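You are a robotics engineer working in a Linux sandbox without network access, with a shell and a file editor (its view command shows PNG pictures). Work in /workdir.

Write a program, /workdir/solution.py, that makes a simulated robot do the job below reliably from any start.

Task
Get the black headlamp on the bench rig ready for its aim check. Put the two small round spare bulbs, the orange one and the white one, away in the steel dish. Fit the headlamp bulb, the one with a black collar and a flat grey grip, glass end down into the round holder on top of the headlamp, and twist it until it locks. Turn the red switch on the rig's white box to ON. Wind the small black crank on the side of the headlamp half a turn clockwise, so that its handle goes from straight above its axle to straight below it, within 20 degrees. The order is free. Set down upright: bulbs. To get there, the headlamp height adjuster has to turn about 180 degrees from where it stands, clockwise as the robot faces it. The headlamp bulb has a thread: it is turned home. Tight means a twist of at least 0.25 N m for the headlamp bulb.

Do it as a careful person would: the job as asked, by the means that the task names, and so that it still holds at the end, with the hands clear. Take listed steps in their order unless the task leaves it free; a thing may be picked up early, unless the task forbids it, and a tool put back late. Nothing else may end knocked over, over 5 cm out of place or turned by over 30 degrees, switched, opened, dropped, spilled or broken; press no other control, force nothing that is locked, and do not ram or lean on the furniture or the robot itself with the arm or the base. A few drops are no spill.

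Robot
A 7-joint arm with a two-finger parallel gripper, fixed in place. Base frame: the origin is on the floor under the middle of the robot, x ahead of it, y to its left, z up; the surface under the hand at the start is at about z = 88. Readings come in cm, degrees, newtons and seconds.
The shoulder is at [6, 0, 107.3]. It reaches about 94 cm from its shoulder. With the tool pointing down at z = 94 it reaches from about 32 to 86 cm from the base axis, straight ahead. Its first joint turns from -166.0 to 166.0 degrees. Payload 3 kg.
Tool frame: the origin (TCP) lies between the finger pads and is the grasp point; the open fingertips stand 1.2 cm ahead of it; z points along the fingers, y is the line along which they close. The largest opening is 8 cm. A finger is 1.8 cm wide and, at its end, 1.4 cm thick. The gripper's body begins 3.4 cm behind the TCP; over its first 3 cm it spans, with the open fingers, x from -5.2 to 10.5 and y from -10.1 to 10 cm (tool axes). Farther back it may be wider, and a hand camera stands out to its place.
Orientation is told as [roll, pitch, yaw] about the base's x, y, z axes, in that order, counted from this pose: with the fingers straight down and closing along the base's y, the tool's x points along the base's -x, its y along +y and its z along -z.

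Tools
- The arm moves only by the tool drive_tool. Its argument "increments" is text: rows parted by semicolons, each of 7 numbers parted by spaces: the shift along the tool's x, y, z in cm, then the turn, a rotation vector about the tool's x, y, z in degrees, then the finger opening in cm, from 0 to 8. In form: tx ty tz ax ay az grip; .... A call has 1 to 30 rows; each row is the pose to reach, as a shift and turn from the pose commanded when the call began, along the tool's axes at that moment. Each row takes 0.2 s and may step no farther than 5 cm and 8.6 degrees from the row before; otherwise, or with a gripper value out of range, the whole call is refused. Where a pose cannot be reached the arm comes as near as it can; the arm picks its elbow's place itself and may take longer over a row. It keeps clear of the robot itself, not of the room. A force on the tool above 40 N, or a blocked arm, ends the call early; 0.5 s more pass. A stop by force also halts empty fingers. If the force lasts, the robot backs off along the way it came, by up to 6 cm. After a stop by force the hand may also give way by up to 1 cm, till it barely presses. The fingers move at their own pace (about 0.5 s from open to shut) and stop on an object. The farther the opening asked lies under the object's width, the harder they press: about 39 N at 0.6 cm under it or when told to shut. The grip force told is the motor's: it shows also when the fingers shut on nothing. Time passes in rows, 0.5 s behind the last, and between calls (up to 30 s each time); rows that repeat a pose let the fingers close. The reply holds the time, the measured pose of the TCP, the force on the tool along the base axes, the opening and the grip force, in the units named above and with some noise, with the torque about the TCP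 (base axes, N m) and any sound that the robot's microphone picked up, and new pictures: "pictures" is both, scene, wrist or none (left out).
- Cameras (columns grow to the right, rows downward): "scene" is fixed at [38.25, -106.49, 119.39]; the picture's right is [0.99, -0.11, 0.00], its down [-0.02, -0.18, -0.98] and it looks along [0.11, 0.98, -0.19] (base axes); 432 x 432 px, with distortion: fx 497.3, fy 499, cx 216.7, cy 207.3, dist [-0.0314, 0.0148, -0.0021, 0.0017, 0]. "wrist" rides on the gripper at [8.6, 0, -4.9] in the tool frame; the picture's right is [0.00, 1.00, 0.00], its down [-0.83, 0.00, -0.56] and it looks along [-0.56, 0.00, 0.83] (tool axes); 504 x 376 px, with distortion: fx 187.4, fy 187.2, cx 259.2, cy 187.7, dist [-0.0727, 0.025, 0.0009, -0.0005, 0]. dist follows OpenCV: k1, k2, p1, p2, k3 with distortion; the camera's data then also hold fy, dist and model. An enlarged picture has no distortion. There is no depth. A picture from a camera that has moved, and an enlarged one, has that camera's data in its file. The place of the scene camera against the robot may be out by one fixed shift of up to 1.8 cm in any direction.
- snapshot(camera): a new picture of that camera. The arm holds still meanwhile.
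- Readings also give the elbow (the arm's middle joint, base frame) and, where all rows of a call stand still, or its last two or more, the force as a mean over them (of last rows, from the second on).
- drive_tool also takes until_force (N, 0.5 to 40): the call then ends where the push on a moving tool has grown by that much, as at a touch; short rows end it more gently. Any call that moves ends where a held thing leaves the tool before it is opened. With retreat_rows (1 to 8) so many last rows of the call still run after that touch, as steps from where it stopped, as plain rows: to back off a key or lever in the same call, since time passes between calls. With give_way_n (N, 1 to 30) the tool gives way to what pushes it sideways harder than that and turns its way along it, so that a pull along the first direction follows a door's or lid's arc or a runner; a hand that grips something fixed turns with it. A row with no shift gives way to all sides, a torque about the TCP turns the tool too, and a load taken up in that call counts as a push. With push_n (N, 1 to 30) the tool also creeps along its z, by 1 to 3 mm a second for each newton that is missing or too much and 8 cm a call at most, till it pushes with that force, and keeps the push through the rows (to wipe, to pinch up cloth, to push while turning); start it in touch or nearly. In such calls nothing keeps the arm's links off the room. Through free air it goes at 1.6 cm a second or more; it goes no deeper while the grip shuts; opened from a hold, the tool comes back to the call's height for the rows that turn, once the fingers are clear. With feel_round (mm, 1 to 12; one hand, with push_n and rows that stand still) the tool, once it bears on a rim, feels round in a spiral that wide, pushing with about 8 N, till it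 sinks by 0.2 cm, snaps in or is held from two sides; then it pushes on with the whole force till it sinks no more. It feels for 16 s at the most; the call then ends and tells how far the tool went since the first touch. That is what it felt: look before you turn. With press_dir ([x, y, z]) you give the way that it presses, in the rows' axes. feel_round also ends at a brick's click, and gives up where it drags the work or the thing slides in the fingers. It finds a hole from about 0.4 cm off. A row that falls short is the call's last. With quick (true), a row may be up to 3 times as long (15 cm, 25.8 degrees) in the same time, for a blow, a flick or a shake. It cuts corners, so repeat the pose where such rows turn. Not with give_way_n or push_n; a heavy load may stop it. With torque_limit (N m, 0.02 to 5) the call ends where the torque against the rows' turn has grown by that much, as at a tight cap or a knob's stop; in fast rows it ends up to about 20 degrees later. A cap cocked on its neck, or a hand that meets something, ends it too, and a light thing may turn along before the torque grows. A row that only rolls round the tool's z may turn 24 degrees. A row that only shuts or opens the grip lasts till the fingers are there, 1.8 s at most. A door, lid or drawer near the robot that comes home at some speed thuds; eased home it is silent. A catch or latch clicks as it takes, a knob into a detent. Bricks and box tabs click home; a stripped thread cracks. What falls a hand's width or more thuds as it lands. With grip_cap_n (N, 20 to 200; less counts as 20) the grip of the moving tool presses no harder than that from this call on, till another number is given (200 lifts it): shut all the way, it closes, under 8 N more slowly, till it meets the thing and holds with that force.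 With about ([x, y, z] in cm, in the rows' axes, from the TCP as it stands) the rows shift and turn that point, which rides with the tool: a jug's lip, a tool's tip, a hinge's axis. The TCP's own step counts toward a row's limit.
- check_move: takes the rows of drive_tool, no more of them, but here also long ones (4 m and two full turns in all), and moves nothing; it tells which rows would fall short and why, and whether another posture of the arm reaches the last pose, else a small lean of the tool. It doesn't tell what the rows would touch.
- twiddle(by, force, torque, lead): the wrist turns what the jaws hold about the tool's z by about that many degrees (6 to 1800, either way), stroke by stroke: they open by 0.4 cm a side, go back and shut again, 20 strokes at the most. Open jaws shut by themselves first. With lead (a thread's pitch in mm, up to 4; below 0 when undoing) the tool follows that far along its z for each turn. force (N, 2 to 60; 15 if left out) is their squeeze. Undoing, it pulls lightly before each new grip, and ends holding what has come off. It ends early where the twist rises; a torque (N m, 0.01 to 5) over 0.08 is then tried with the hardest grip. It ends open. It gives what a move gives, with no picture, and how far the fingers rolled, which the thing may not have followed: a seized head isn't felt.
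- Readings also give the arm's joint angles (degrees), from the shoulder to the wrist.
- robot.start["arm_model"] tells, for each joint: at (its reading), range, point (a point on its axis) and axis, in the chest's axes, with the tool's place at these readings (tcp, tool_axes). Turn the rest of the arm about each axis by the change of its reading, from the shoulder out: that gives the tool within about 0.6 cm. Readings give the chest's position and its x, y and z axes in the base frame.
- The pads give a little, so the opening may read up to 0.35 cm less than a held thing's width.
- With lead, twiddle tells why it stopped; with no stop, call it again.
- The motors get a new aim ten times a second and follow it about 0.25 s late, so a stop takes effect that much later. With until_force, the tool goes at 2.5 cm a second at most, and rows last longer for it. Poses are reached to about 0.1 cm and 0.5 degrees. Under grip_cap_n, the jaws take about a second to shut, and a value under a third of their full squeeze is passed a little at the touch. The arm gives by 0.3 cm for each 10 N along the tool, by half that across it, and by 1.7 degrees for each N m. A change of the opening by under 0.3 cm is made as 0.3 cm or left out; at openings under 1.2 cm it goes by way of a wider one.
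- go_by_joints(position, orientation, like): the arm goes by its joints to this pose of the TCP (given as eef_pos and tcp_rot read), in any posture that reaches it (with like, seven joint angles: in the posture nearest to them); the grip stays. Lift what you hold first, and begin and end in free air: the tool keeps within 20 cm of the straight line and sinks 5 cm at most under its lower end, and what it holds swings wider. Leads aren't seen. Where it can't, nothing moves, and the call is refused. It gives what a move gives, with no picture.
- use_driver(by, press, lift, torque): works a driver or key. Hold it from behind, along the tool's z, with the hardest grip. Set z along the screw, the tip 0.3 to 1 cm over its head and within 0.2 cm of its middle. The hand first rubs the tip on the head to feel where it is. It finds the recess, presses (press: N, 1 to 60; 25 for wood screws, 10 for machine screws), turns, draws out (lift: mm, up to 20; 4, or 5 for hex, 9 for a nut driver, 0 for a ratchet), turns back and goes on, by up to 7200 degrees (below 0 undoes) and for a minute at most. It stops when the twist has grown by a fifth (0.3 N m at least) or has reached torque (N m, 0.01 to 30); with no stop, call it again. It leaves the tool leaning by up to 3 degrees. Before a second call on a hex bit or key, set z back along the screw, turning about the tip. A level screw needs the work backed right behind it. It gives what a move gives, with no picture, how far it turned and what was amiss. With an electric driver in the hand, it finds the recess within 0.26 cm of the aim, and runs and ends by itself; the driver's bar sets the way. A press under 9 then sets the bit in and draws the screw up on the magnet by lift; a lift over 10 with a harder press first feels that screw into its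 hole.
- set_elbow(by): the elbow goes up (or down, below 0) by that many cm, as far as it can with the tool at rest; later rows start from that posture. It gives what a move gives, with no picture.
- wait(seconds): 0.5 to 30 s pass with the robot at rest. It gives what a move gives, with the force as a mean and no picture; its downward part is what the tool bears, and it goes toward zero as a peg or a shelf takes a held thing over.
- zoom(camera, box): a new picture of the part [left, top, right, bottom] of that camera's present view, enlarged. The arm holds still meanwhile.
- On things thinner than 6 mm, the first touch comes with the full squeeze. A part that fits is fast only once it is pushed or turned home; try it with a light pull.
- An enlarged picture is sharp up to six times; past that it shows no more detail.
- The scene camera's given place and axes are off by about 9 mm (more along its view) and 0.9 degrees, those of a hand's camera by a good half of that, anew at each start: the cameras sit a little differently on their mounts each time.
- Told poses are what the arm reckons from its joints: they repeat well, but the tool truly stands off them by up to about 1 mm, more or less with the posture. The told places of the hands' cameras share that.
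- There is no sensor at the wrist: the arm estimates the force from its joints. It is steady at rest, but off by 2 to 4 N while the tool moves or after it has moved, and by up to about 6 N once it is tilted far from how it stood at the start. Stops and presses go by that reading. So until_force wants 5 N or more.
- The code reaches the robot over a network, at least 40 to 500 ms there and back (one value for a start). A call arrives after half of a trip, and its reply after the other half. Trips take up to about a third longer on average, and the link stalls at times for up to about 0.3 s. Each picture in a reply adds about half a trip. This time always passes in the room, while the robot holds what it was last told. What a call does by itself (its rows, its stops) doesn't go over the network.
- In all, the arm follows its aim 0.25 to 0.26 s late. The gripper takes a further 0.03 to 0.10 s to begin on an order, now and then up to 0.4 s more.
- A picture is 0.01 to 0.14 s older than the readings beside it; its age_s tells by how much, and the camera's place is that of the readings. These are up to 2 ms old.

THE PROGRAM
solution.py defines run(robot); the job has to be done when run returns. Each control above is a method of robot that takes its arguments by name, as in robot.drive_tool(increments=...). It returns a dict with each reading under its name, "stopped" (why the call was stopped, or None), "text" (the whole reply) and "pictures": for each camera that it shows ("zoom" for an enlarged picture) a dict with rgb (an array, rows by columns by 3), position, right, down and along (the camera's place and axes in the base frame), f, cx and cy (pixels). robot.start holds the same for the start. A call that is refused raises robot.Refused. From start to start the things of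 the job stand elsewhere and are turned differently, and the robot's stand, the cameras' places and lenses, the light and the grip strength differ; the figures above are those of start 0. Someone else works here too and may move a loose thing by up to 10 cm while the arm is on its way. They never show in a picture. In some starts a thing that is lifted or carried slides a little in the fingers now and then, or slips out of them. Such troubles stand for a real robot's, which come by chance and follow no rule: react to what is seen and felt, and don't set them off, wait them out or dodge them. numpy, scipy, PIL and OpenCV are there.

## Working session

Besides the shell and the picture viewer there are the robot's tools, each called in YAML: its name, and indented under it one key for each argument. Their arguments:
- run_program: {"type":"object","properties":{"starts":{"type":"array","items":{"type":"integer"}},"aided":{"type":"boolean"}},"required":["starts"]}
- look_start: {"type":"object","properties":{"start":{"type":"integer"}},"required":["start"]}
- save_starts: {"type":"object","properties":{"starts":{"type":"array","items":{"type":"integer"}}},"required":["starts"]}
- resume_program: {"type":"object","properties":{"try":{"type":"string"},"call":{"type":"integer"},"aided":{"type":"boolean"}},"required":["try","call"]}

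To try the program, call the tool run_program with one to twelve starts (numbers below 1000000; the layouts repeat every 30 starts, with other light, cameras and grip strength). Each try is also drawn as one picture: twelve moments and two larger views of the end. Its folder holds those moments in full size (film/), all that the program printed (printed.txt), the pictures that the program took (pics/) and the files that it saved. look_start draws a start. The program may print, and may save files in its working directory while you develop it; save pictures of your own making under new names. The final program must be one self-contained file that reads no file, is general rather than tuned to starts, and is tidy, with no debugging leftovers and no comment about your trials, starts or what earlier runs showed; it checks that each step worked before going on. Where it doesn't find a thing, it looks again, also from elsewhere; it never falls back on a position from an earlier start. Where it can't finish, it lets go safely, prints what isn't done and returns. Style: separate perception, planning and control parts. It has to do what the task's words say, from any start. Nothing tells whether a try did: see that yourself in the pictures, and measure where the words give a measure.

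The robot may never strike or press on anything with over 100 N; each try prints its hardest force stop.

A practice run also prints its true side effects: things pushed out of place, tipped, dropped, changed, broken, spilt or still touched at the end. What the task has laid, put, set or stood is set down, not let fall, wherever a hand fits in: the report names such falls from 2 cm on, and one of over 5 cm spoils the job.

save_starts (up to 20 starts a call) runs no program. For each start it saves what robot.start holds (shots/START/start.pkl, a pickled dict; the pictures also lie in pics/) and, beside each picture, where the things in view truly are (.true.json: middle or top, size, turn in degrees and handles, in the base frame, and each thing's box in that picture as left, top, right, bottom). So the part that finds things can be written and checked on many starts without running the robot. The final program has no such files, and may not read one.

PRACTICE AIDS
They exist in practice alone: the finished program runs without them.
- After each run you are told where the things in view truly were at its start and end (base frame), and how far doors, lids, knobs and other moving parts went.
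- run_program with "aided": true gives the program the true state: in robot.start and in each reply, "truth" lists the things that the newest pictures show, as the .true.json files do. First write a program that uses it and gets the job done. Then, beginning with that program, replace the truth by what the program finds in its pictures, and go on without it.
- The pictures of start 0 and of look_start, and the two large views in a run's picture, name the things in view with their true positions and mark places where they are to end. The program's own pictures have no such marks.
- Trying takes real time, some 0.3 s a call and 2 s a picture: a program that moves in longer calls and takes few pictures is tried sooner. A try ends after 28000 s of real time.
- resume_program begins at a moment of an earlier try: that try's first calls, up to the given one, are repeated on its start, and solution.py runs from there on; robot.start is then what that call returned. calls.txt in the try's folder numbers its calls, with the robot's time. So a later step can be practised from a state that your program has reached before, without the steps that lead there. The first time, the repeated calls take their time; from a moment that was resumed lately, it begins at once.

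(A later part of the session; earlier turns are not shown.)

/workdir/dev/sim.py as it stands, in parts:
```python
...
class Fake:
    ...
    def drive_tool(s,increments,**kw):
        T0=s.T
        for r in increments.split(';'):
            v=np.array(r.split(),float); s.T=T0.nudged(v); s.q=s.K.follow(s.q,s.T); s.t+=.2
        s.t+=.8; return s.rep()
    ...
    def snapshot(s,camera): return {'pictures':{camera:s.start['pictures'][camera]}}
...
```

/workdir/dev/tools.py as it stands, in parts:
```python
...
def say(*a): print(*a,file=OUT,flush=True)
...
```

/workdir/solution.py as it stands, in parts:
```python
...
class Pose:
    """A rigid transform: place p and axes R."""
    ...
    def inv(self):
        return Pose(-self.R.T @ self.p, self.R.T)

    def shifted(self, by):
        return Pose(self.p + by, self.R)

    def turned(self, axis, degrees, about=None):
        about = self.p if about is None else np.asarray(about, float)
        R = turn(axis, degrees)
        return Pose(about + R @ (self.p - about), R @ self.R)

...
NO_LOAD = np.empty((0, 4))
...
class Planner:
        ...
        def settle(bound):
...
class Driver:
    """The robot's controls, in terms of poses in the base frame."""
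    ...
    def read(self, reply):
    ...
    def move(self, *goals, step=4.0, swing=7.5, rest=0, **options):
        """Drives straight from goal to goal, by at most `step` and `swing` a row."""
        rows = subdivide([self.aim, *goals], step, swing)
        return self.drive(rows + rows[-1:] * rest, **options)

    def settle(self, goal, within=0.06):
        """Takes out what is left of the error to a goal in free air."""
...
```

```bash
cd /workdir && cat src/64_scout.py src/70_job.py dev/tools.py dev/e7.py dev/o.sh
```

```text
def find_bearings(driver):
    """Looks out from high up till the rig is seen; tells roughly where it stands."""
    views = [driver.lens]
    for pose in lookouts(driver.pose):
        if driver.move(pose):
            views.append(driver.look())
        if len(views) > 3:
            rig, quality = find_rig(views)
            if quality > 0.45:
                return rig
    raise Failed("the rig was not found")


class Scout:
    """Moves the hand camera about, and keeps the model of the room up to date."""

    def __init__(self, pilot):
        self.pilot, self.driver, self.room = pilot, pilot.driver, pilot.planner.room
        self.surveys = 0

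    def go(self, station):
        self.pilot.begin(stations(self.room.rig, station, max(self.driver.gap, self.driver.opening)), "look")

    def survey(self):
        """Pictures of the whole bench, from somewhat other places each time."""
        aside = (0, 6, -6)[self.surveys % 3]
        self.surveys += 1
        views = []
        for place, azimuth, lean in SURVEY:
            with contextlib.suppress(Cramped):
                self.go((place + aside * Y, azimuth, lean))
                views.append(self.driver.look())
        return views

    def set_up(self):
        """Calibrates the camera, measures the rig and finds the loose things."""
        driver, room, views = self.driver, self.room, []
        for _ in range(3):
            latest = self.survey()
            views = views[-4:] + latest
            if calibrate_mount(views, room.rig) < 40:
                continue
            driver.mount = views[0].mount
            room.set_rig(find_rig(views)[0])
            holder = [self.close_up(station, HOLDER_TOP * Z, 4.0) for station in (OVER_CRANK, OVER_HOLDER)]
            rig = measure_rig(room.rig, [self.close_up(BEFORE_SWITCH, SWITCH_AXLE, 6.0)], holder)
            if rig is not None:
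                room.set_rig(rig)
                self.take_stock(latest, KINDS)
                return
        raise Failed("the rig could not be measured")

    def close_up(self, station, point, radius):
        self.go(station)
        return self.driver.enlarge(self.room.rig(point), radius)

    def take_stock(self, views, names):
        for name in names:
            self.note(name, recognise(name, views, self.room, spot(name, views, self.room)))

    def note(self, name, pose):
        if pose is None:
            self.room.remove(name)
        else:
            self.room.put(name, pose)

    def glance(self, name):
        """Looks for a thing from where the hand is: first at its last place, then all round."""
        def close_look(guess):
            corners = guess(np.vstack([part.corners for part in KINDS[name].parts]))
            middle = corners.mean(0)
            view = self.driver.enlarge(middle, np.linalg.norm(corners - middle, axis=1).max() + 1.5)
            return recognise(name, [view], self.room, [guess])

        pose = close_look(self.room.things[name]) if name in self.room.things else None
        if pose is None:
            views = [self.driver.look()]
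            rough = recognise(name, views, self.room, spot(name, views, self.room, 6))
            pose = rough and close_look(rough)
        self.note(name, pose)
        return pose

    def search(self, name, near=None):
        """Finds a thing anew: from over the place where it was, else on the whole bench."""
        if near is not None:
            self.go(station_over(self.room.rig, near))
            self.glance(name)
        for _ in range(2):
            if name not in self.room.things:
                self.take_stock(self.survey(), [name])
        if name not in self.room.things:
            raise Failed(f"the {name} was not found")

    def switch_angle(self):
        view = self.close_up(BEFORE_SWITCH, SWITCH_AXLE, 5.0)
        return axle_angle([view], POINTER, self.room.rig @ Pose(SWITCH_AXLE), (SWITCH_OFF, -15, 15, SWITCH_ON))

    def crank_angle(self):
        view = self.close_up(OVER_CRANK, CRANK_AXLE - 3 * X, 7.5)
        return axle_angle([view], HANDLE, self.room.rig @ Pose(CRANK_AXLE), [self.room.crank])


class Job:
    """The steps of the job. Each one checks its own work, and can be tried again."""

    def __init__(self, driver, arm, rig):
        self.driver, self.room = driver, Room(rig, arm.shoulder)
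        self.planner = Planner(arm, self.room)
        self.pilot = Pilot(driver, self.planner)
        self.scout = Scout(self.pilot)
        self.holding, self.held = None, None

    # ---- Handling loose things ----

    def close_in(self, name, manoeuvres, purpose):
        """Goes to the stage of a manoeuvre at a thing, and fits it to what is seen from there."""
        believed = None
        for _ in range(5):
            if name not in self.room.things:
                self.scout.search(name, believed and believed.p)
            believed = self.room.things[name]
            plan = self.pilot.begin(manoeuvres(believed), purpose)
            seen = self.scout.glance(name)
            if seen is not None and believed.gap_to(seen) < (0.7, 10):
                plan = plan.moved(seen @ believed.inv())
                if self.planner.sweep(plan)[1] > self.planner.LEAST_CLEARANCE - 0.1:
                    return plan
        raise Failed(f"the {name} is not where it seemed to be")

    def reach(self, plan):
        """Feels its way along a manoeuvre's first leg, with the fingers open."""
        leg = plan.legs[0]
        self.driver.set_fingers(leg.opening)
        if not self.driver.move(*leg.poses, step=0.5, until_force=8):
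            self.back_out(plan)
            raise Failed("the hand met something on its way in")

    def back_out(self, plan):
        """Goes back toward the stage, no higher than it has to with a load."""
        driver = self.driver
        way = subdivide([driver.aim, *plan.legs[0].poses[-2::-1], plan.stage], 0.5, 4.0)
        if len(driver.load):
            free = self.planner.hand_clearance(way, driver.gap, load=driver.load) > 1.5
            free &= lowest(placed(driver.load, way)) > self.room.floor()
            way = way[:np.append(free, True).argmax() + 1]
        driver.drive(way[1::2] + way[-1:])

    def take(self, name, plan, width, squeeze):
        driver = self.driver
        self.reach(plan)
        driver.set_fingers(0, grip_cap_n=squeeze)
        if abs(driver.gap - width) > 0.4:
            driver.set_fingers(plan.legs[0].opening)
            self.back_out(plan)
            raise Failed(f"the fingers missed the {name}")
        self.hold(name, driver.pose.inv() @ self.room.things[name])
        self.room.remove(name)
        self.back_out(plan)
        if driver.gap < width - 0.6:
            raise Failed(f"the {name} slipped out")

    def hold(self, name, held):
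        self.holding, self.held = name, held
        self.driver.load = carried(name, held) if name else NO_LOAD

    def release(self, opening):
        self.driver.set_fingers(opening)
        self.room.put(self.holding, self.driver.pose @ self.held)
        self.hold(None, None)

    def set_down(self, plan):
        """Lowers what is held onto its place, lets it go and rises."""
        driver, (down, up) = self.driver, plan.legs
        if not driver.move(*down.poses, step=0.4, until_force=7) and driver.pose.gap_to(down.poses[-1])[0] > 1.0:
            driver.move(plan.stage, step=1.0)
            raise Failed(f"the {self.holding} did not come down on its place")
        self.release(up.opening)
        driver.move(*up.poses, step=1.0)

    # ---- The spare bulbs ----

    def put_away(self, name):
        planner, room = self.planner, self.room
        if "dish" not in room.things:
            self.scout.search("dish")
        flip_costs = spare_flip_costs(planner, name)
        plan = self.close_in(name, lambda bulb: spare_grasps(planner, name, flip_costs, bulb), f"take the {name}")
        self.take(name, plan, 2 * GLOBE_RADIUS, GENTLE_GRIP)
        self.set_down(self.close_in("dish", lambda dish: spare_releases(planner, name, self.held, dish),
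                                    f"lay the {name} in the dish"))
        self.scout.glance(name)

    # ---- The headlamp bulb ----

    def fit_bulb(self):
        name, driver = "headlamp bulb", self.driver
        lean_costs = bulb_lean_costs(self.planner)
        plan = self.close_in(name, lambda bulb: bulb_grasps(lean_costs, bulb), f"take the {name}")
        self.take(name, plan, TAB_THICKNESS, FULL_GRIP)
        self.hold(name, squared(self.held))
        plan = self.pilot.begin(bulb_fittings(self.room.rig, self.held), f"fit the {name}")
        self.seat_bulb(plan)
        self.twist_bulb()
        self.release(plan.legs[-1].opening)
        driver.move(driver.aim.shifted(4 * Z), step=1.0)

    def seat_bulb(self, plan):
        driver = self.driver
        seated = plan.legs[0].poses[0]
        driver.settle(seated.shifted((HOLDER_TOP + 0.5 - SEAT_Z) * Z))
        driver.move(driver.aim.shifted((SEAT_Z - HOLDER_TOP - 1.0) * Z), step=0.3, until_force=7)
        if driver.pose.p[2] > seated.p[2] + 0.4:
            driver.move(plan.stage, step=1.0)
            raise Failed("the headlamp bulb did not go into its holder")

    def twist_bulb(self):
        driver = self.driver
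        start, snug = driver.aim, driver.gap
        for angle in (80, *np.arange(84, MOST_TWIST + 1, 2)):
            driver.move(start.turned(Z, -angle, self.room.rig.p), swing=5, rest=1)
            if driver.gap > snug + 0.08:
                return
        raise Failed("the headlamp bulb did not lock")

    # ---- The switch and the crank ----

    def work(self, plan, width):
        """Takes a lever, follows its arc, lets it go and backs off."""
        driver, (approach, arc, _) = self.driver, plan.legs
        self.reach(plan)
        driver.set_fingers(0, grip_cap_n=FULL_GRIP)
        done = abs(driver.gap - width) < 0.6 and driver.move(*arc.poses, step=0.5, swing=5)
        driver.set_fingers(approach.opening)
        driver.move(driver.aim @ Pose(-5.5 * Z), step=1.0)
        return done

    def turn_switch(self):
        angle = self.scout.switch_angle()
        self.work(self.pilot.begin(switch_turns(self.room.rig, angle), "turn the switch"), SWITCH_THICKNESS)
        return self.scout.switch_angle()

    def wind_crank(self):
        room = self.room
        self.scout.crank_angle()
        for k in range(3):
            plan = self.pilot.begin(crank_strokes(room.rig, room.crank, 60), "wind the crank")
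            self.work(plan, 2 * HANDLE_RADIUS)
            room.set_crank(room.crank + 60)
        return self.scout.crank_angle()

import pickle,time,traceback
np.set_printoptions(precision=2,suppress=True,linewidth=220)
LOG=[]; TRUTH={}; G={}
OUT=open('out.txt','w')
TN={'orange bulb':'indicator bulb','white bulb':'brake light bulb','dish':'steel parts dish','headlamp bulb':'headlamp bulb'}
def say(*a): print(*a,file=OUT,flush=True)
def true_pose(n,T=TRUTH):
    t=T[TN[n]]; c=np.array(t['centre']); c[2]=t['foot_top_z'][0]
    if KINDS[n].rest_height: return upright(c+1.2*turn(Z,t['yaw'])@X+1.22*Z,t['yaw'])
    return upright(c,t['yaw'])
def rig_from_truth():
    h=TRUTH['headlamp bulb holder']; R=turn(Z,h['yaw']-90)
    return Pose(R@np.round(R.T@np.array([*h['centre'][:2],0])),R)
def who():
    f=sys._getframe(2); names=[]
    while f:
        n=f.f_code.co_name
        if f.f_code.co_filename==who.__code__.co_filename and n not in('f','run','drive','move','wrapped','note','<lambda>','<listcomp>','go_','do','attempt'): names.append(n)
        f=f.f_back
    return '/'.join(names[::-1])
import sys
class Spy:
    def __init__(s,robot): s.r=robot; s.start=robot.start; s.Refused=robot.Refused; s.t=0; s.n=0; s.last=robot.start; s.note(robot.start,'start',{})
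    def note(s,rep,name,kw):
        s.t=rep.get('time_s',s.t); w=who()
        if 'eef_pos' in rep: s.last=rep
        for x in rep.get('truth',[]) or []: TRUTH[x['name']]=x
        l=s.last; R=Rotation.from_euler('xyz',l['tcp_rot'],degrees=True).as_matrix()@FINGERS_DOWN
        for k,p in (rep.get('pictures') or {}).items(): LOG.append(dict(tag=w,n=s.n,cam=k,pic=p,truth=dict(TRUTH),t=s.t,tool=(np.array(l['eef_pos']),R),gap=l['finger_gap'],mount=G.get('driver') and (G['driver'].mount.p,G['driver'].mount.R),load=G.get('driver') and G['driver'].load))
        if 'eef_pos' in rep:
            rig=G['room'].rig if 'room' in G else Pose(); P=rig.inv()@Pose(l['eef_pos'],R)
            extra=[x for x in rep['text'].split('\n') if not x.startswith(('time_s','eef','tcp','ft_','finger','joint','elbow','chest','mean'))]
            say(s.n,'%.0fs'%s.t,w,name[:2],P.p,'az%.0f l%.0f'%(wrap(heading(P.R[:,1])-90),np.degrees(np.arccos(min(1,-P.R[2,2])))),'F',(np.array(l.get('mean force',l['ft_force']))@rig.R).round(0),'T',np.array(l['ft_torque'])@rig.R,'g',l['finger_gap'],l['finger_force'],*extra)
    def __getattr__(s,name):
        def f(**kw):
            rep=getattr(s.r,name)(**kw); s.n+=1; s.note(rep,name,kw); return rep
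        return f
def hook(owner,name,after):
    old=getattr(owner,name) if owner else globals()[name]
    def wrapped(*a,**k):
        r=old(*a,**k); after(r,*a,**k); return r
    if owner: setattr(owner,name,wrapped)
    else: globals()[name]=wrapped
hook(Driver,'__init__',lambda r,s,*a:G.update(driver=s))
hook(Room,'__init__',lambda r,s,*a:G.update(room=s))
def _note(r,s,n,P):
    rig=s.room.rig; e=''
    if P is not None and TN[n] in TRUTH:
        E=true_pose(n).inv()@P; e='err %s %.0f tilt %s'%(E.p,wrap(heading(E.R[:,0]),360 if n in SPARES else 180),TRUTH[TN[n]]['tilt'])
    say('   NOTE',n,P and rig.inv()(P.p),P and round(heading((rig.inv()@P).R[:,0])),e)
hook(Scout,'note',_note)
def _rig(r,s,rig):
    if 'headlamp bulb holder' in TRUTH: E=rig_from_truth().inv()@rig; say('   RIG err',E.p,'%.2f'%heading(E.R[:,0]))
    else: say('   RIG',rig.p,'%.2f'%heading(rig.R[:,0]))
hook(Room,'set_rig',_rig)
FITS=[]
hook(None,'fit',lambda r,*a,**k:FITS.append(round(float(r[1]),2)))
def _fits(tag):
    def f(r,*a,**k): say('   ',tag,a[0] if isinstance(a[0],str) else '',FITS,r if isinstance(r,(int,float)) else ''); FITS.clear()
    return f
for _n in ['recognise','measure_rig','axle_angle','held_bulb','calibrate_mount']: hook(None,_n,_fits(_n))
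hook(Planner,'choose',lambda r,*a,**k: None if who().endswith('go/begin') else say('    plan',who().split('/')[-2:],r and 'c%.1f cl%.1f'%(r.cost,r.clearance)))
def now(n): return TRUTH.get(n,{}).get('now')
def dump():
    for l in LOG: l['pic']=dict(l['pic'],rgb=cv2.imencode('.png',l['pic']['rgb'])[1])
    pickle.dump(LOG,open('log.pkl','wb'))
_run=globals().get('run')
def run(robot):
    robot=Spy(robot)
    try: (globals().get('go_') or _run)(robot)
    except Exception: say(traceback.format_exc()); print('EXC',traceback.format_exc().split('\n')[-2])
    finally: dump()
def go_(robot):
    d=Driver(robot); job=Job(d,Kinematics(robot.start),find_bearings(d)); job.scout.set_up()
    def held(r,s,*a):
        v=d.enlarge((d.pose@s.held)(3*Z),4.5,False); h=held_bulb(v,d.pose,s.held)
        t=TRUTH['headlamp bulb']; say('   HELD',h and (s.held.inv()@h).p,h and rotvec((s.held.inv()@h).R),'true foot-believed',true_pose('headlamp bulb').p-(d.pose@s.held).p,t['tilt']); d.look()
    old=Job.seat_bulb
    def seat(s,plan): held(0,s); old(s,plan); held(0,s)
    Job.seat_bulb=seat
    for f in [job.fit_bulb,lambda:job.put_away('orange bulb'),lambda:job.put_away('white bulb'),job.turn_switch,job.wind_crank]:
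        try: say('DONE',f(),now('headlamp rig switch'),now('headlamp height adjuster'))
        except Failed as e:
            say('FAILED',e); print('FAILED',e)
            if not isinstance(e,Cramped): raise
    job.scout.go(station_over(job.room.rig,job.room.things['dish'].p))
    for n in SPARES: job.scout.glance(n)
#!/bin/bash
# usage: o.sh run from_n to_n
awk -v a=${2:-0} -v b=${3:-9999} '/^[0-9]+ /{n=$1} n>=a && n<=b' /workdir/runs/$1/out.txt | grep -v '/go/begin' | grep -v '_costs' | cut -c1-230 | sed 's/  */ /g; s/close_in\/begin\///'
```

```bash
cd /workdir && ls runs; dev/o.sh 010_start0 30 70; echo ======; dev/o.sh 010_start11 30 62; echo =====; dev/o.sh 010_start5 30 62
```

```text
003_start0
004_start11
005_start11
006_start0
006_start1
006_start13
007_start7
008_start0
008_start1
008_start12
008_start15
008_start17
008_start21
008_start25
008_start26
008_start28
008_start5
008_start7
008_start9
009_start0
009_start11
009_start2
009_start5
010_start0
010_start11
010_start5
31 65s fit_bulb/take/reach/set_fingers dr [-32.01 -5.2 100.42] az90 l20 F [1. 1. 1.] T [-0.31 -0.02 -0.35] g 4.0 0.1
32 68s fit_bulb/take/reach dr [-32.01 -5.24 93.45] az91 l20 F [0. 1. 2.] T [-0.15 -0.08 -0.06] g 4.0 0.2
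33 70s fit_bulb/take/set_fingers dr [-32.01 -5.24 93.46] az91 l20 F [0. 1. 2.] T [-0.16 -0.07 -0.06] g 1.19 39.5
34 71s fit_bulb/take/back_out dr [-32.03 -5.2 98.43] az91 l20 F [-0. 2. -0.] T [-0.27 -0.07 -0.19] g 1.19 39.2
 plan ['fit_bulb', 'begin'] c0.0 cl1.6
35 77s fit_bulb/begin/travel dr [ -0.08 -0.08 115.23] az50 l20 F [2. 2. 0.] T [-0.4 0.07 -0.38] g 1.19 38.8
 held_bulb [0.36] 
 HELD [-0.31 -0.07 -0.47] [-0. 9.7 -0. ] true foot-believed [ 0.11 0.09 -0.17] 0
38 79s fit_bulb/seat/seat_bulb/settle dr [ -0.06 -0.09 113.6 ] az50 l20 F [0. 2. 1.] T [-0.29 -0.03 -0.24] g 1.19 38.6
39 80s fit_bulb/seat/seat_bulb/settle dr [ -0.05 -0.1 113.65] az50 l20 F [ 1. 2. -0.] T [-0.31 0.03 -0.2 ] g 1.19 38.8
40 81s fit_bulb/seat/seat_bulb/settle dr [ -0.05 0.01 113.6 ] az50 l20 F [ 1. 1. -0.] T [-0.16 0.05 -0.08] g 1.19 38.9
41 84s fit_bulb/seat/seat_bulb dr [ -0.04 -0.05 110.75] az50 l21 F [1. 1. 2.] T [-0.16 -0.02 -0.1 ] g 1.19 39.1 stopped in row 12: the force on the tool changed by as much as was asked; the commanded pose now lies on the row's li
 held_bulb [0.29] 
 HELD None None true foot-believed [ 0.24 0.25 -0.09] 1
44 89s fit_bulb/twist_bulb dr [ -0.01 0.1 110.76] az-30 l20 F [ 1. 2. -0.] T [-0.38 0.13 -0.18] g 1.19 38.9
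45 90s fit_bulb/twist_bulb dr [ 0.01 0.1 110.73] az-34 l20 F [ 0. 2. -0.] T [-0.32 -0.03 -0.18] g 1.19 39.0
46 91s fit_bulb/twist_bulb dr [ -0. 0.07 110.75] az-36 l20 F [ 1. 2. -0.] T [-0.3 0.08 -0.23] g 1.19 38.8
47 92s fit_bulb/twist_bulb dr [ 0.01 0.07 110.76] az-38 l20 F [1. 2. 1.] T [-0.22 0.11 -0.25] g 1.19 38.3
48 93s fit_bulb/twist_bulb dr [ -0.08 0.07 110.76] az-40 l20 F [ 1. 2. -1.] T [-0.18 0.1 -0.08] g 1.19 39.0
49 94s fit_bulb/twist_bulb dr [ -0.23 0.11 110.67] az-42 l20 F [-5. 3. -2.] T [-0.13 0.22 -0.16] g 1.19 38.7
50 95s fit_bulb/twist_bulb dr [ -0.22 0.11 110.67] az-44 l20 F [-13. 5. -1.] T [-0.28 -0.32 -0.1 ] g 1.19 39.1
51 96s fit_bulb/twist_bulb dr [ -0.22 0.12 110.66] az-46 l20 F [-8. 3. -2.] T [-0.25 0.04 0. ] g 1.19 39.1
52 97s fit_bulb/twist_bulb dr [ -0.21 0.12 110.66] az-48 l20 F [-6. 3. -1.] T [-0. 0.06 -0.07] g 1.19 38.8
FAILED the headlamp bulb did not lock
Traceback (most recent call last):
 File "solution.py", line 1608, in run
 try: (globals().get('go_') or _run)(robot)
 ~~~~~~~~~~~~~~~~~~~~~~~~~~~~~~^^^^^^^
 File "solution.py", line 1620, in go_
 try: say('DONE',f(),now('headlamp rig switch'),now('headlamp height adjuster'))
 ~^^
 File "solution.py", line 1491, in fit_bulb
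 self.twist_bulb()
 ~~~~~~~~~~~~~~~^^
 File "solution.py", line 1511, in twist_bulb
 raise Failed("the headlamp bulb did not lock")
<run_path>.Failed: the headlamp bulb did not lock

======
 measure_rig [0.72, 0.65] 
 RIG err [0.04 0.01 0. ] -0.25
 recognise orange bulb [0.66, 0.41, 0.27, 0.14] 
 NOTE orange bulb [-33. -13.96 89.22] 154 err [0.04 0.05 0. ] 0 tilt 0
 recognise white bulb [0.71, 0.68, 0.43, 0.45] 
 NOTE white bulb [-21.26 15.29 89.22] -89 err [-0.02 0.08 0. ] 2 tilt 0
 recognise dish [0.6, 0.16, 0.16, 0.19] 
 NOTE dish [-24.33 -34.82 88. ] -45 err [0.06 0.17 0. ] 6 tilt 0
 recognise headlamp bulb [0.59, 0.22, 0.41, 0.29] 
 NOTE headlamp bulb [-31.99 -5.19 88. ] 89 err [0.05 0.06 0. ] -1 tilt 0
 plan ['close_in', 'begin'] c0.6 cl2.0
33 68s fit_bulb/travel dr [-31.98 -5.2 100.46] az89 l20 F [ 0. -3. -1.] T [ 0.26 -0.15 0.1 ] g 7.99 0.0
 recognise headlamp bulb [0.56] 
 NOTE headlamp bulb [-32.02 -5.29 88. ] 90 err [0.15 0.02 0. ] -1 tilt 0
35 70s fit_bulb/take/reach/set_fingers dr [-31.98 -5.2 100.45] az89 l20 F [ 0. -3. -1.] T [ 0.25 -0.12 0.1 ] g 4.0 0.2
36 74s fit_bulb/take/reach dr [-32.03 -5.33 93.48] az89 l20 F [ 3. -1. 2.] T [0.22 0.31 0.25] g 4.0 0.1
37 75s fit_bulb/take/set_fingers dr [-32.03 -5.33 93.47] az89 l20 F [ 3. -1. 2.] T [0.23 0.28 0.23] g 1.21 41.5
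38 77s fit_bulb/take/back_out dr [-32.05 -5.31 98.48] az89 l20 F [ 2. -0. -3.] T [ 0.21 0.34 -0.08] g 1.21 41.9
 plan ['fit_bulb', 'begin'] c0.0 cl1.6
39 83s fit_bulb/begin/travel dr [ -0.02 -0.06 115.19] az50 l20 F [ 2. -1. -2.] T [0.14 0.2 0.19] g 1.21 42.0
 held_bulb [0.38] 
 HELD [-0.16 -0. -0.32] [-0. 7.26 -0. ] true foot-believed [ 0.03 0.11 -0.02] 0
42 85s fit_bulb/seat/seat_bulb/settle dr [ 0.03 -0.04 113.67] az50 l20 F [ 1. -2. -1.] T [ 0.21 -0.05 0.33] g 1.21 42.0
43 88s fit_bulb/seat/seat_bulb dr [ -0.09 -0.06 110.91] az50 l20 F [ 2. -1. 1.] T [0.26 0.38 0. ] g 1.21 41.9 stopped in row 11: the force on the tool changed by as much as was asked; the commanded pose now lies on the row's li
 held_bulb [0.36] 
 HELD [-1.11 -0.01 -0.51] [-0. 11.38 -0. ] true foot-believed [-0.01 0.08 -0.14] 0
46 92s fit_bulb/twist_bulb dr [ -0.11 0.04 110.83] az-30 l20 F [-6. -2. 0.] T [ 0.03 -0.04 0.48] g 1.21 42.3
47 93s fit_bulb/twist_bulb dr [ -0.1 0.04 110.83] az-34 l20 F [-4. -1. 0.] T [-0.04 0.07 0.42] g 1.21 42.5
48 94s fit_bulb/twist_bulb dr [ -0.11 0.05 110.83] az-36 l20 F [-5. -1. 0.] T [ 0.08 -0.09 0.36] g 1.21 42.2
49 95s fit_bulb/twist_bulb dr [ -0.1 0.06 110.82] az-38 l20 F [-6. -1. 0.] T [ 0.02 -0.21 0.57] g 1.21 41.9
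50 96s fit_bulb/twist_bulb dr [ -0.1 0.06 110.82] az-39 l20 F [-6. -2. 0.] T [ 0.02 -0.12 0.75] g 1.21 41.5
51 98s fit_bulb/twist_bulb dr [ -0.09 0.04 110.82] az-41 l20 F [-6. -3. -0.] T [-0.02 -0.12 0.91] g 1.22 42.2
52 99s fit_bulb/twist_bulb dr [ -0.09 0.03 110.82] az-43 l20 F [-5. -2. -0.] T [ 0.04 -0.25 0.97] g 1.26 41.8
53 100s fit_bulb/twist_bulb dr [ -0.07 0.02 110.82] az-45 l20 F [-1. -3. -0.] T [ 0.14 -0.07 1.07] g 1.31 42.0
54 102s fit_bulb/release/set_fingers dr [ -0.08 0.04 110.82] az-44 l20 F [ 1. -1. 0.] T [0.06 0.13 0.17] g 3.58 0.1
55 103s fit_bulb dr [ -0.01 0.11 114.96] az-46 l20 F [ 1. 1. -1.] T [-0.07 0.07 -0.04] g 3.58 0.1
DONE None 0.0 -0.0
 plan ['close_in', 'begin'] c1.1 cl2.4
56 110s put_away/travel dr [-32.63 -10.13 102.07] az101 l6 F [0. 0. 1.] T [0.12 0.26 0.16] g 3.58 0.0
57 113s put_away/travel dr [-32.94 -13.91 97.45] az154 l0 F [ 4. 1. -1.] T [-0.07 0.7 0.13] g 3.58 0.1
 recognise orange bulb [0.57] 
 NOTE orange bulb [-33.09 -13.95 89.22] 155 err [0.13 0.09 0. ] 1 tilt 0
59 114s put_away/take/reach/set_fingers dr [-32.93 -13.89 97.44] az154 l0 F [ 4. 1. -1.] T [-0.07 0.7 0.13] g 3.98 0.0
60 118s put_away/take/reach dr [-33.01 -13.9 89.47] az155 l0 F [ 3. -1. 0.] T [0.13 0.33 0.28] g 3.98 0.0
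61 120s put_away/take/set_fingers dr [-33.01 -13.91 89.48] az155 l0 F [ 3. -1. 0.] T [0.14 0.31 0.28] g 2.36 20.2
62 122s put_away/take/back_out dr [-33.07 -13.88 94.47] az155 l0 F [ 0. -0. -1.] T [0.18 0.09 0.07] g 2.36 21.0
 plan ['close_in', 'begin'] c2.2 cl1.0
=====
30 81s fit_bulb/swivel/set_posture go [-31.98 -5.2 100.46] az91 l48 F [-1. -1. 0.] T [-0.1 -0.25 0.06] g 8.0 0.1
31 84s fit_bulb/swivel/set_posture go [-31.98 -5.23 100.49] az91 l48 F [-2. 0. -1.] T [-0.13 -0.27 -0.09] g 8.0 0.1
32 86s fit_bulb/swivel/set_posture go [-31.98 -5.24 100.48] az91 l48 F [-2. -0. -1.] T [-0.13 -0.26 -0.08] g 8.0 0.1
 recognise headlamp bulb [0.57] 
 NOTE headlamp bulb [-31.97 -5.27 88. ] 90 err [0.07 0.08 0. ] -0 tilt 0
34 88s fit_bulb/take/reach/set_fingers dr [-31.98 -5.24 100.48] az91 l48 F [-2. -0. -1.] T [-0.14 -0.27 -0.08] g 4.0 0.1
35 92s fit_bulb/take/reach dr [-31.89 -5.25 93.49] az90 l48 F [-2. 1. 2.] T [-0.47 -0.28 -0.12] g 4.0 0.0
36 94s fit_bulb/take/set_fingers dr [-31.89 -5.25 93.49] az90 l48 F [-2. 1. 2.] T [-0.47 -0.28 -0.13] g 1.2 26.9
37 96s fit_bulb/take/back_out dr [-31.94 -5.26 98.46] az90 l48 F [-1. 0. -2.] T [-0.19 -0.11 0.13] g 1.2 26.9
 plan ['fit_bulb', 'begin'] c5.9 cl0.4
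38 103s fit_bulb/begin/travel dr [ 0.03 0.03 115.19] az71 l48 F [-1. 1. 0.] T [-0.44 -0.19 -0.06] g 1.2 27.5
 held_bulb [0.35] 
 HELD [ 1.7 -0.05 0.05] [-0. -3.62 -0. ] true foot-believed [0.01 0.06 0. ] 0
41 106s fit_bulb/seat/seat_bulb/settle dr [ 0.02 0.01 113.72] az71 l48 F [-0. 0. 1.] T [-0.27 -0.13 0.2 ] g 1.2 27.6
42 109s fit_bulb/seat/seat_bulb dr [ -0.07 0.03 110.85] az71 l48 F [-1. 0. 2.] T [-0.3 -0.15 0.25] g 1.2 27.4 stopped in row 12: the force on the tool changed by as much as was asked; the commanded pose now lies on the row's
 held_bulb [0.33] 
 HELD [ 1.72 -0.03 0.04] [-0. -5.28 -0. ] true foot-believed [-0. -0.04 -0.06] 0
45 115s fit_bulb/twist_bulb dr [ -0.03 -0.04 110.77] az-9 l48 F [-6. -3. -3.] T [-0.42 -0.08 0.17] g 1.2 27.4
46 116s fit_bulb/twist_bulb dr [ -0.03 -0.04 110.77] az-13 l48 F [-9. -7. -4.] T [-0.25 -0.24 0.22] g 1.2 26.7
47 117s fit_bulb/twist_bulb dr [ -0.03 -0.05 110.77] az-15 l48 F [-5. -3. -2.] T [-0.35 -0.21 0.18] g 1.2 27.1
48 119s fit_bulb/twist_bulb dr [ -0.03 -0.05 110.76] az-17 l48 F [-5. -4. -2.] T [-0.34 -0.14 0.21] g 1.2 26.8
49 120s fit_bulb/twist_bulb dr [ -0.03 -0.05 110.76] az-19 l48 F [-5. -4. -2.] T [-0.46 0.07 0.2 ] g 1.2 27.3
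50 122s fit_bulb/twist_bulb dr [ -0.02 -0.06 110.76] az-20 l48 F [-6. -5. -2.] T [-0.44 0.06 0.41] g 1.22 26.8
51 123s fit_bulb/twist_bulb dr [ -0.01 -0.07 110.77] az-22 l48 F [-7. -5. -2.] T [-0.41 0.04 0.56] g 1.26 26.8
52 124s fit_bulb/twist_bulb dr [ 0.01 -0.07 110.77] az-24 l48 F [-8. -8. -3.] T [-0.37 -0.15 0.72] g 1.33 27.1
53 127s fit_bulb/release/set_fingers dr [ 0.01 -0.07 110.77] az-23 l48 F [-2. 0. 1.] T [-0.22 -0.19 -0.02] g 3.57 0.1
54 128s fit_bulb dr [ 0.05 0.07 114.87] az-25 l48 F [-2. 2. -1.] T [-0.34 -0.31 -0.02] g 3.57 0.0
DONE None 0.0 -0.0
 plan ['close_in', 'begin'] c1.9 cl2.4
55 137s put_away/travel dr [-40.04 18.46 112.06] az-173 l1 F [ 1. -0. 0.] T [-0.14 0.05 -0.03] g 3.57 0.1
56 139s put_away/travel dr [-41.35 19. 97.5 ] az-166 l0 F [-1. -0. -1.] T [-0.07 -0.25 -0.04] g 3.57 0.0
 recognise orange bulb [0.54] 
 NOTE orange bulb [-41.67 18.71 89.22] -166 err [0.12 0.05 0. ] 2 tilt 0
58 141s put_away/take/reach/set_fingers dr [-41.38 19. 97.49] az-166 l0 F [-1. -0. -2.] T [-0.06 -0.25 -0.06] g 3.98 0.0
59 146s put_away/take/reach dr [-41.45 18.95 89.48] az-166 l0 F [ 1. -0. 1.] T [-0.13 -0.05 0.09] g 3.98 0.0
60 148s put_away/take/set_fingers dr [-41.46 18.94 89.5 ] az-166 l0 F [ 0. -0. 1.] T [-0.13 -0.06 0.09] g 2.35 16.2
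61 150s put_away/take/back_out dr [-41.47 18.87 94.49] az-166 l0 F [-1. -0. -2.] T [-0.05 -0.23 -0.09] g 2.35 15.9
 plan ['close_in', 'begin'] c3.6 cl1.0
62 158s put_away/travel dr [-37.31 -31.18 94.7 ] az-151 l0 F [-0. 1. 2.] T [-0.3 0.01 0.11] g 2.35 15.9
 recognise dish [0.53] 
 NOTE dish [-39.05 -32.49 88. ] 0 err [ 0.06 -0.14 0. ] -88 tilt 0
```

```bash
cd /workdir && cat runs/010_start0/calls.txt | sed -n 30,60p | cut -c1-200; cat dev/data.py dev/lib.py dev/p1.py; python3 -c "
import json
for t in json.load(open('shots/0/pics/000_scene.true.json')) if isinstance(json.load(open('shots/0/pics/000_scene.true.json')),list) else json.load(open('shots/0/pics/000_scene.true.json')).values(): print(t)
" | cut -c1-1500
```

```text
30 63.2 s zoom
31 64.6 s drive_tool
32 68.2 s drive_tool
33 69.5 s drive_tool
34 71.3 s drive_tool
35 77.3 s drive_tool
36 77.5 s zoom
37 77.8 s snapshot
38 79.1 s drive_tool
39 80.1 s drive_tool
40 81.2 s drive_tool
41 84.5 s drive_tool
42 84.6 s zoom
43 84.9 s snapshot
44 89.0 s drive_tool
45 90.0 s drive_tool
46 91.1 s drive_tool
47 92.1 s drive_tool
48 93.2 s drive_tool
49 94.2 s drive_tool
50 95.3 s drive_tool
51 96.3 s drive_tool
52 97.4 s drive_tool
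exec(open('/workdir/dev/lib.py').read())
import os
TN={'orange bulb':'indicator bulb','white bulb':'brake light bulb','dish':'steel parts dish','headlamp bulb':'headlamp bulb'}
def true_pose(n,T):
    t=T[TN[n]]; c=np.array(t['centre']); c[2]=t['foot_top_z'][0]
    if KINDS[n].rest_height: return upright(c+1.2*turn(Z,t['yaw'])@X+1.22*Z,t['yaw'])
    return upright(c,t['yaw'])
def perr(n,P,T):
    Q=true_pose(n,T); e=Q.inv()@P; return e.p,wrap(heading(e.R[:,0]),360 if KINDS[n].rest_height else 180) if n!='dish' else 0
class Data:
        path=path if path.startswith('/') else '/workdir/runs/'+path
        s.i=int(path.split('start')[-1]); s.L=pickle.load(open(path+'/log.pkl','rb')); s.rig=true_rig(s.i)
        m=s.L[-1]['mount']; s.mount=Pose(*m); s.room=Room(s.rig,np.array([6,0,107.3]))
    def view(s,l,with_load=True):
        pic=dict(l['pic'],rgb=cv2.imdecode(l['pic']['rgb'],1)); t=Pose(*l['tool'])
        sp=np.vstack([sight_spheres(l['gap']),l['load'] if with_load and l['load'] is not None else NO_LOAD])
        v=View(pic,s.mount,placed(sp,[t])[0]); v.truth=l['truth']; v.tool=t; v.t=l['t']; v.n=l['n']; v.tag=l['tag']; v.gap=l['gap']; return v
    def views(s,tag,cam=None,with_load=True):
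        return [s.view(l,with_load) for l in s.L if tag in l['tag'] and l['cam']!='scene' and (cam is None or l['cam']==cam)]
    def at(s,n,with_load=True): return s.view([l for l in s.L if l['n']==n and l['cam']!='scene'][0],with_load)
def draw(v,parts,pose,s=1,g=0.75):
    im=cv2.resize(np.clip(255*(v.rgb/255.)**g,0,255).astype(np.uint8),None,fx=s,fy=s,interpolation=cv2.INTER_AREA if s<1 else cv2.INTER_LINEAR)
    for P,_ in (outline(parts,pose.inv()(v.pose.p)) if pose is not None else []):
        if len(P):
            for uv,ok in zip((v.project(pose(P))+.5)*s-.5,v.shows(pose(P))): cv2.circle(im,tuple(np.round(uv*16).astype(int).tolist()),16,(0,255,0) if ok else (255,0,0),-1,cv2.LINE_AA,4)
    return im
import glob,pickle,json,sys,time
for f in sorted(glob.glob('/workdir/src/*.py')): exec(compile(open(f).read(),f,'exec'))
np.set_printoptions(precision=2,suppress=True,linewidth=170)
def true_things(i):
    T={}
    for c in ['scene','wrist']:
        for t in json.load(open(f'/workdir/shots/{i%30}/pics/000_{c}.true.json'))['things']: T[t['name']]=t
    return T
def true_rig(i):
    h=true_things(i)['headlamp bulb holder']; yaw=h['yaw']-90; R=turn(Z,yaw)
    b=R.T@np.array([*h['centre'][:2],0]); b=np.array([np.round(b[0]),np.round(b[1]),0])
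    return Pose(R@b,R)
def start(i): return pickle.load(open(f'/workdir/shots/{i}/start.pkl','rb'))
def save(path,rgb,s=1):
    im=rgb[...,::-1] if rgb.ndim==3 else rgb
    cv2.imwrite(path,cv2.resize(np.ascontiguousarray(im),None,fx=s,fy=s,interpolation=cv2.INTER_CUBIC))
def grid_img(ims,cols):
    h=max(i.shape[0] for i in ims); w=max(i.shape[1] for i in ims); rows=(len(ims)+cols-1)//cols
    M=np.zeros((rows*h,cols*w,3),np.uint8)
    for k,i in enumerate(ims): M[(k//cols)*h:(k//cols)*h+i.shape[0],(k%cols)*w:(k%cols)*w+i.shape[1]]=i
    return M
exec(open('/workdir/dev/lib.py').read())
TN={'orange bulb':'indicator bulb','white bulb':'brake light bulb','dish':'steel parts dish','headlamp bulb':'headlamp bulb'}
def true_pose(n,T):
    t=T[TN[n]]; c=np.array(t['centre']); c[2]=t['foot_top_z'][0]
    if KINDS[n].rest_height: return upright(c+1.2*turn(Z,t['yaw'])@X+1.22*Z,t['yaw'])
    return upright(c,t['yaw'])
def world(i):
    s=start(i); K=Kinematics(s); rig=true_rig(i); T=true_things(i); room=Room(rig,K.shoulder)
    for n in KINDS: room.put(n,true_pose(n,T) if TN[n] in T else rig@upright([-32,-5,88],-90))
    return K,rig,T,room,Planner(K,room)
def desc(m,rig): 
    if m is None: return 'NONE'
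    P=rig.inv()@m.legs[0].poses[-1 if len(m.legs)==1 else 0]
    return 'c%.1f cl%.1f l%d a%d'%(m.cost,m.clearance,np.degrees(np.arccos(min(1,-P.R[2,2]))),wrap(heading(P.R[:,1])-90))
if __name__=='__main__':
  for i in map(int,sys.argv[1:]) if len(sys.argv)>1 else range(30):
    K,rig,T,room,pl=world(i); t=time.time()
    lc={}
    for lean in (20,28,35,42,48):
        m=pl.choose(bulb_fittings(rig,bulb_grip(lean).inv()))
        if m: lc[lean]=m.cost+(lean/25)**2
    g=pl.choose(bulb_grasps(lc,room.things['headlamp bulb']))
    print(i,{k:round(float(v),1) for k,v in lc.items()},desc(g,rig),'%.0fs'%(time.time()-t),end=' | '); room.remove('headlamp bulb'); t=time.time()
    for n in SPARES:
        b=room.things[n]; m=pl.choose(spare_grasps(pl,n,b)); print(n[0],desc(m,rig),end=' ')
        if m:
            held=m.legs[0].poses[-1].inv()@b; room.remove(n); r=pl.choose(spare_releases(pl,n,held,room.things['dish'])); print('>',desc(r,rig),end=' | ')
            if r: room.put(n,r.legs[0].poses[0]@held)
    print('%.0fs'%(time.time()-t),'\n    sw',desc(pl.choose(switch_turns(rig,-45)),rig),end=' crank '); del room.tubes['handle']
    for a in (0,60,120): print(desc(pl.choose(crank_strokes(rig,a,60)),rig),end=', ')
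    print(flush=True)
0.0
[{'name': 'indicator bulb', 'centre': [35.2, 2.7, 89.2], 'size': [4.8, 2.4, 2.5], 'yaw': 111.0, 'tilt': 0, 'foot_top_z': [88.0, 90.5], 'box': [143, 237, 158, 250]}, {'name': 'steel parts dish', 'centre': [48.9, -34.2, 90.1], 'size': [15.0, 14.6, 4.2], 'yaw': -159.0, 'tilt': 0, 'foot_top_z': [88.0, 92.2], 'box': [186, 269, 285, 321]}, {'name': 'brake light bulb', 'centre': [64.3, -1.9, 89.2], 'size': [4.8, 2.4, 2.5], 'yaw': 85.0, 'tilt': 0, 'foot_top_z': [88.0, 90.5], 'box': [277, 239, 288, 253]}, {'name': 'headlamp bulb holder', 'centre': [82.0, -15.0, 106.4], 'size': [4.8, 4.8, 2.7], 'yaw': 90.0, 'tilt': 0, 'foot_top_z': [105.0, 107.7], 'box': [378, 166, 405, 183]}, {'name': 'headlamp rig switch', 'centre': [66.7, -49.0, 96.0], 'handles': [[66.0, -49.0, 96.0]], 'moves': 'turns', 'axis': [1.0, 0.0, 0.0], 'pivot': [68.0, -49.0, 96.0], 'now': 0.0, 'shut_open': [0.0, 90.0], 'box': [375, 274, 406, 305]}, {'name': 'headlamp height adjuster', 'centre': [65.6, -16.0, 101.3], 'handles': [[63.1, -16.0, 102.8]], 'moves': 'turns', 'axis': [1.0, 0.0, 0.0], 'pivot': [69.9, -16.0, 99.0], 'now': -0.0, 'shut_open': [0.0, 360.0], 'box': [278, 189, 331, 222]}, {'name': 'headlamp bulb', 'centre': [50.0, -20.0, 91.1], 'size': [3.9, 3.9, 6.3], 'yaw': -90.0, 'tilt': 0, 'foot_top_z': [88.0, 94.3], 'box': [219, 245, 241, 269]}, {'name': 'headlamp reflector', 'centre': [79.3, -24.4, 99.0], 'moves': 'turns', 'axis': [-1.0, 0.0, 0.0], 'pivot': [80.0, -24.4, 99.0], 'now': -0.0, 'shut_open': [0.0, 360.0]
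```

```bash
cd /workdir && grep -n 'RIG' runs/010_start0/out.txt; grep -n 'RIG' runs/010_start5/out.txt; cat > dev/mini.py <<'EOF'
def mini(robot):
    d=Driver.__new__(Driver); d.robot=robot; d.opening=0.0; d.load=NO_LOAD; d.read(robot.start); d.aim=d.pose; d.mount=Pose(); G['driver']=d
    d.read(robot.drive_tool(increments="0 0 0 0 0 0 0;0 0 0 0 0 0 0")); d.aim=d.pose
    return d
def bulb_truth(robot,rig):
    robot.snapshot(camera='wrist'); t=TRUTH['headlamp bulb']
    say('   BULB',rig.inv()(t['centre']),t['foot_top_z'],'yaw',t['yaw'],'tilt',t['tilt'],{k:v for k,v in t.items() if k not in('name','centre','size','yaw','tilt','foot_top_z','box')}); return rig.inv()(t['centre'])
EOF
cat > dev/e8.py <<'EOF'
def go_(robot):
    d=mini(robot); rig=Pose((82,-15,0)); G['room']=type('R',(),{'rig':rig})
    c=bulb_truth(robot,rig); top=d.aim.shifted(-c*(X+Y)); dz=TRUTH['headlamp bulb']['foot_top_z'][0]
    for off,h in [(0,0.1),(0.2,0.1),(0.3,0.1),(0,0.5)]:
        say('=== off',off,'h',h)
        t=top.shifted(off*X); d.move(t,rest=1); d.settle(t); bulb_truth(robot,rig)
        s=t.shifted((105.3+h-dz)*Z); d.move(s,step=0.3,rest=2); bulb_truth(robot,rig)
        say('pull'); d.move(s.shifted(0.3*Z),step=0.1,rest=2); d.move(s,step=0.1,rest=1)
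        s2=s.turned(Z,-20); d.move(s2,swing=5,rest=2); bulb_truth(robot,rig)
        say('pull'); d.move(s2.shifted(0.3*Z),step=0.1,rest=2); d.move(s2,step=0.1,rest=1)
        say('back'); d.move(s.turned(Z,8),swing=5,rest=2); d.move(t.turned(Z,8),step=0.3,until_force=10); bulb_truth(robot,rig)
        if d.stopped: break
EOF
cat src/*.py dev/tools.py dev/mini.py dev/e8.py > solution.py
```

```text
5:   RIG err [-0.38  0.06  0.  ] 0.75
15:   RIG err [0.01 0.13 0.  ] -0.20
20:   RIG err [0.02 0.01 0.  ] -0.14
5:   RIG err [ 2.62 -1.41  0.  ] -4.72
14:   RIG err [ 0.33 -0.29  0.  ] -0.60
20:   RIG err [0.08 0.02 0.  ] -0.33
```

resume_program:
  try: "010_start0"
  call: 40
  aided: true

```text
start 0: the program ran to its end; ended at 167 s after 63 calls; force stops 3, the hardest at 44 N; side effects: headlamp bulb is still touched; picture: runs/011_start0/film.png
truly, at the start (base frame, cm): indicator bulb middle [35.2, 2.7, 89.2], turned 111.0 degrees; steel parts dish middle [48.9, -34.2, 90.1], turned -159.0 degrees; brake light bulb middle [64.3, -1.9, 89.2], turned 85.0 degrees; headlamp bulb holder middle [82.0, -15.0, 106.4], turned 90.0 degrees; headlamp rig switch middle [66.7, -49.0, 96.0], turned to 0.0 degrees (shut 0.0, open 90.0); headlamp height adjuster middle [65.6, -16.0, 101.3], turned to -0.0 degrees (shut 0.0, open 360.0); headlamp bulb middle [50.0, -20.0, 91.1], turned -90.0 degrees; headlamp reflector middle [79.3, -24.4, 99.0], turned to -0.0 degrees (shut 0.0, open 360.0); alternator load dial middle [61.7, 9.5, 97.0], turned to 0.0 degrees (shut 0.0, open 120.0)
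truly, at the end (base frame, cm): indicator bulb middle [35.2, 2.7, 89.2], turned 111.0 degrees; steel parts dish middle [48.9, -34.2, 90.1], turned -159.0 degrees; brake light bulb middle [64.3, -1.9, 89.2], turned 85.0 degrees; headlamp bulb holder middle [82.0, -15.0, 106.4], turned 90.0 degrees; headlamp rig switch middle [66.7, -49.0, 96.0], turned to 0.0 degrees (shut 0.0, open 90.0); headlamp height adjuster middle [65.6, -16.0, 101.3], turned to -0.0 degrees (shut 0.0, open 360.0); headlamp bulb middle [81.8, -15.4, 111.3], turned -122.0 degrees; headlamp reflector middle [79.3, -24.4, 99.0], turned to -0.0 degrees (shut 0.0, open 360.0); alternator load dial middle [61.7, 9.5, 97.0], turned to 0.0 degrees (shut 0.0, open 120.0); belt tension knob middle [61.7, 19.0, 106.0], turned to -0.0 degrees (shut 0.0, open 90.0); alternator rig switch middle [61.7, 19.0, 97.0], turned to 0.0 degrees (shut 0.0, open 90.0)
truly, parts that move: headlamp rig switch turns from 0 (shut) to 90 (open) degrees: 0 at the start, 0 to 0 on the way, 0 at the end; headlamp height adjuster turns from 0 (shut) to 360 (open) degrees: -0 at the start, -0 to -0 on the way, -0 at the end; headlamp reflector turns from 0 (shut) to 360 (open) degrees: -0 at the start, -0 to -0 on the way, -0 at the end; alternator load dial turns from 0 (shut) to 120 (open) degrees: 0 at the start, 0 to 0 on the way, 0 at the end; battery load tester load 10 s button slides from 0 (shut) to 6 (open) mm: -0 at the start, -0 to -0 on the way, -0 at the end; belt tension knob turns from 0 (shut) to 90 (open) degrees: -0 at the start, -0 to -0 on the way, -0 at the end; alternator rig switch turns from 0 (shut) to 90 (open) degrees: 0 at the start, 0 to 0 on the way, 0 at the end
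```

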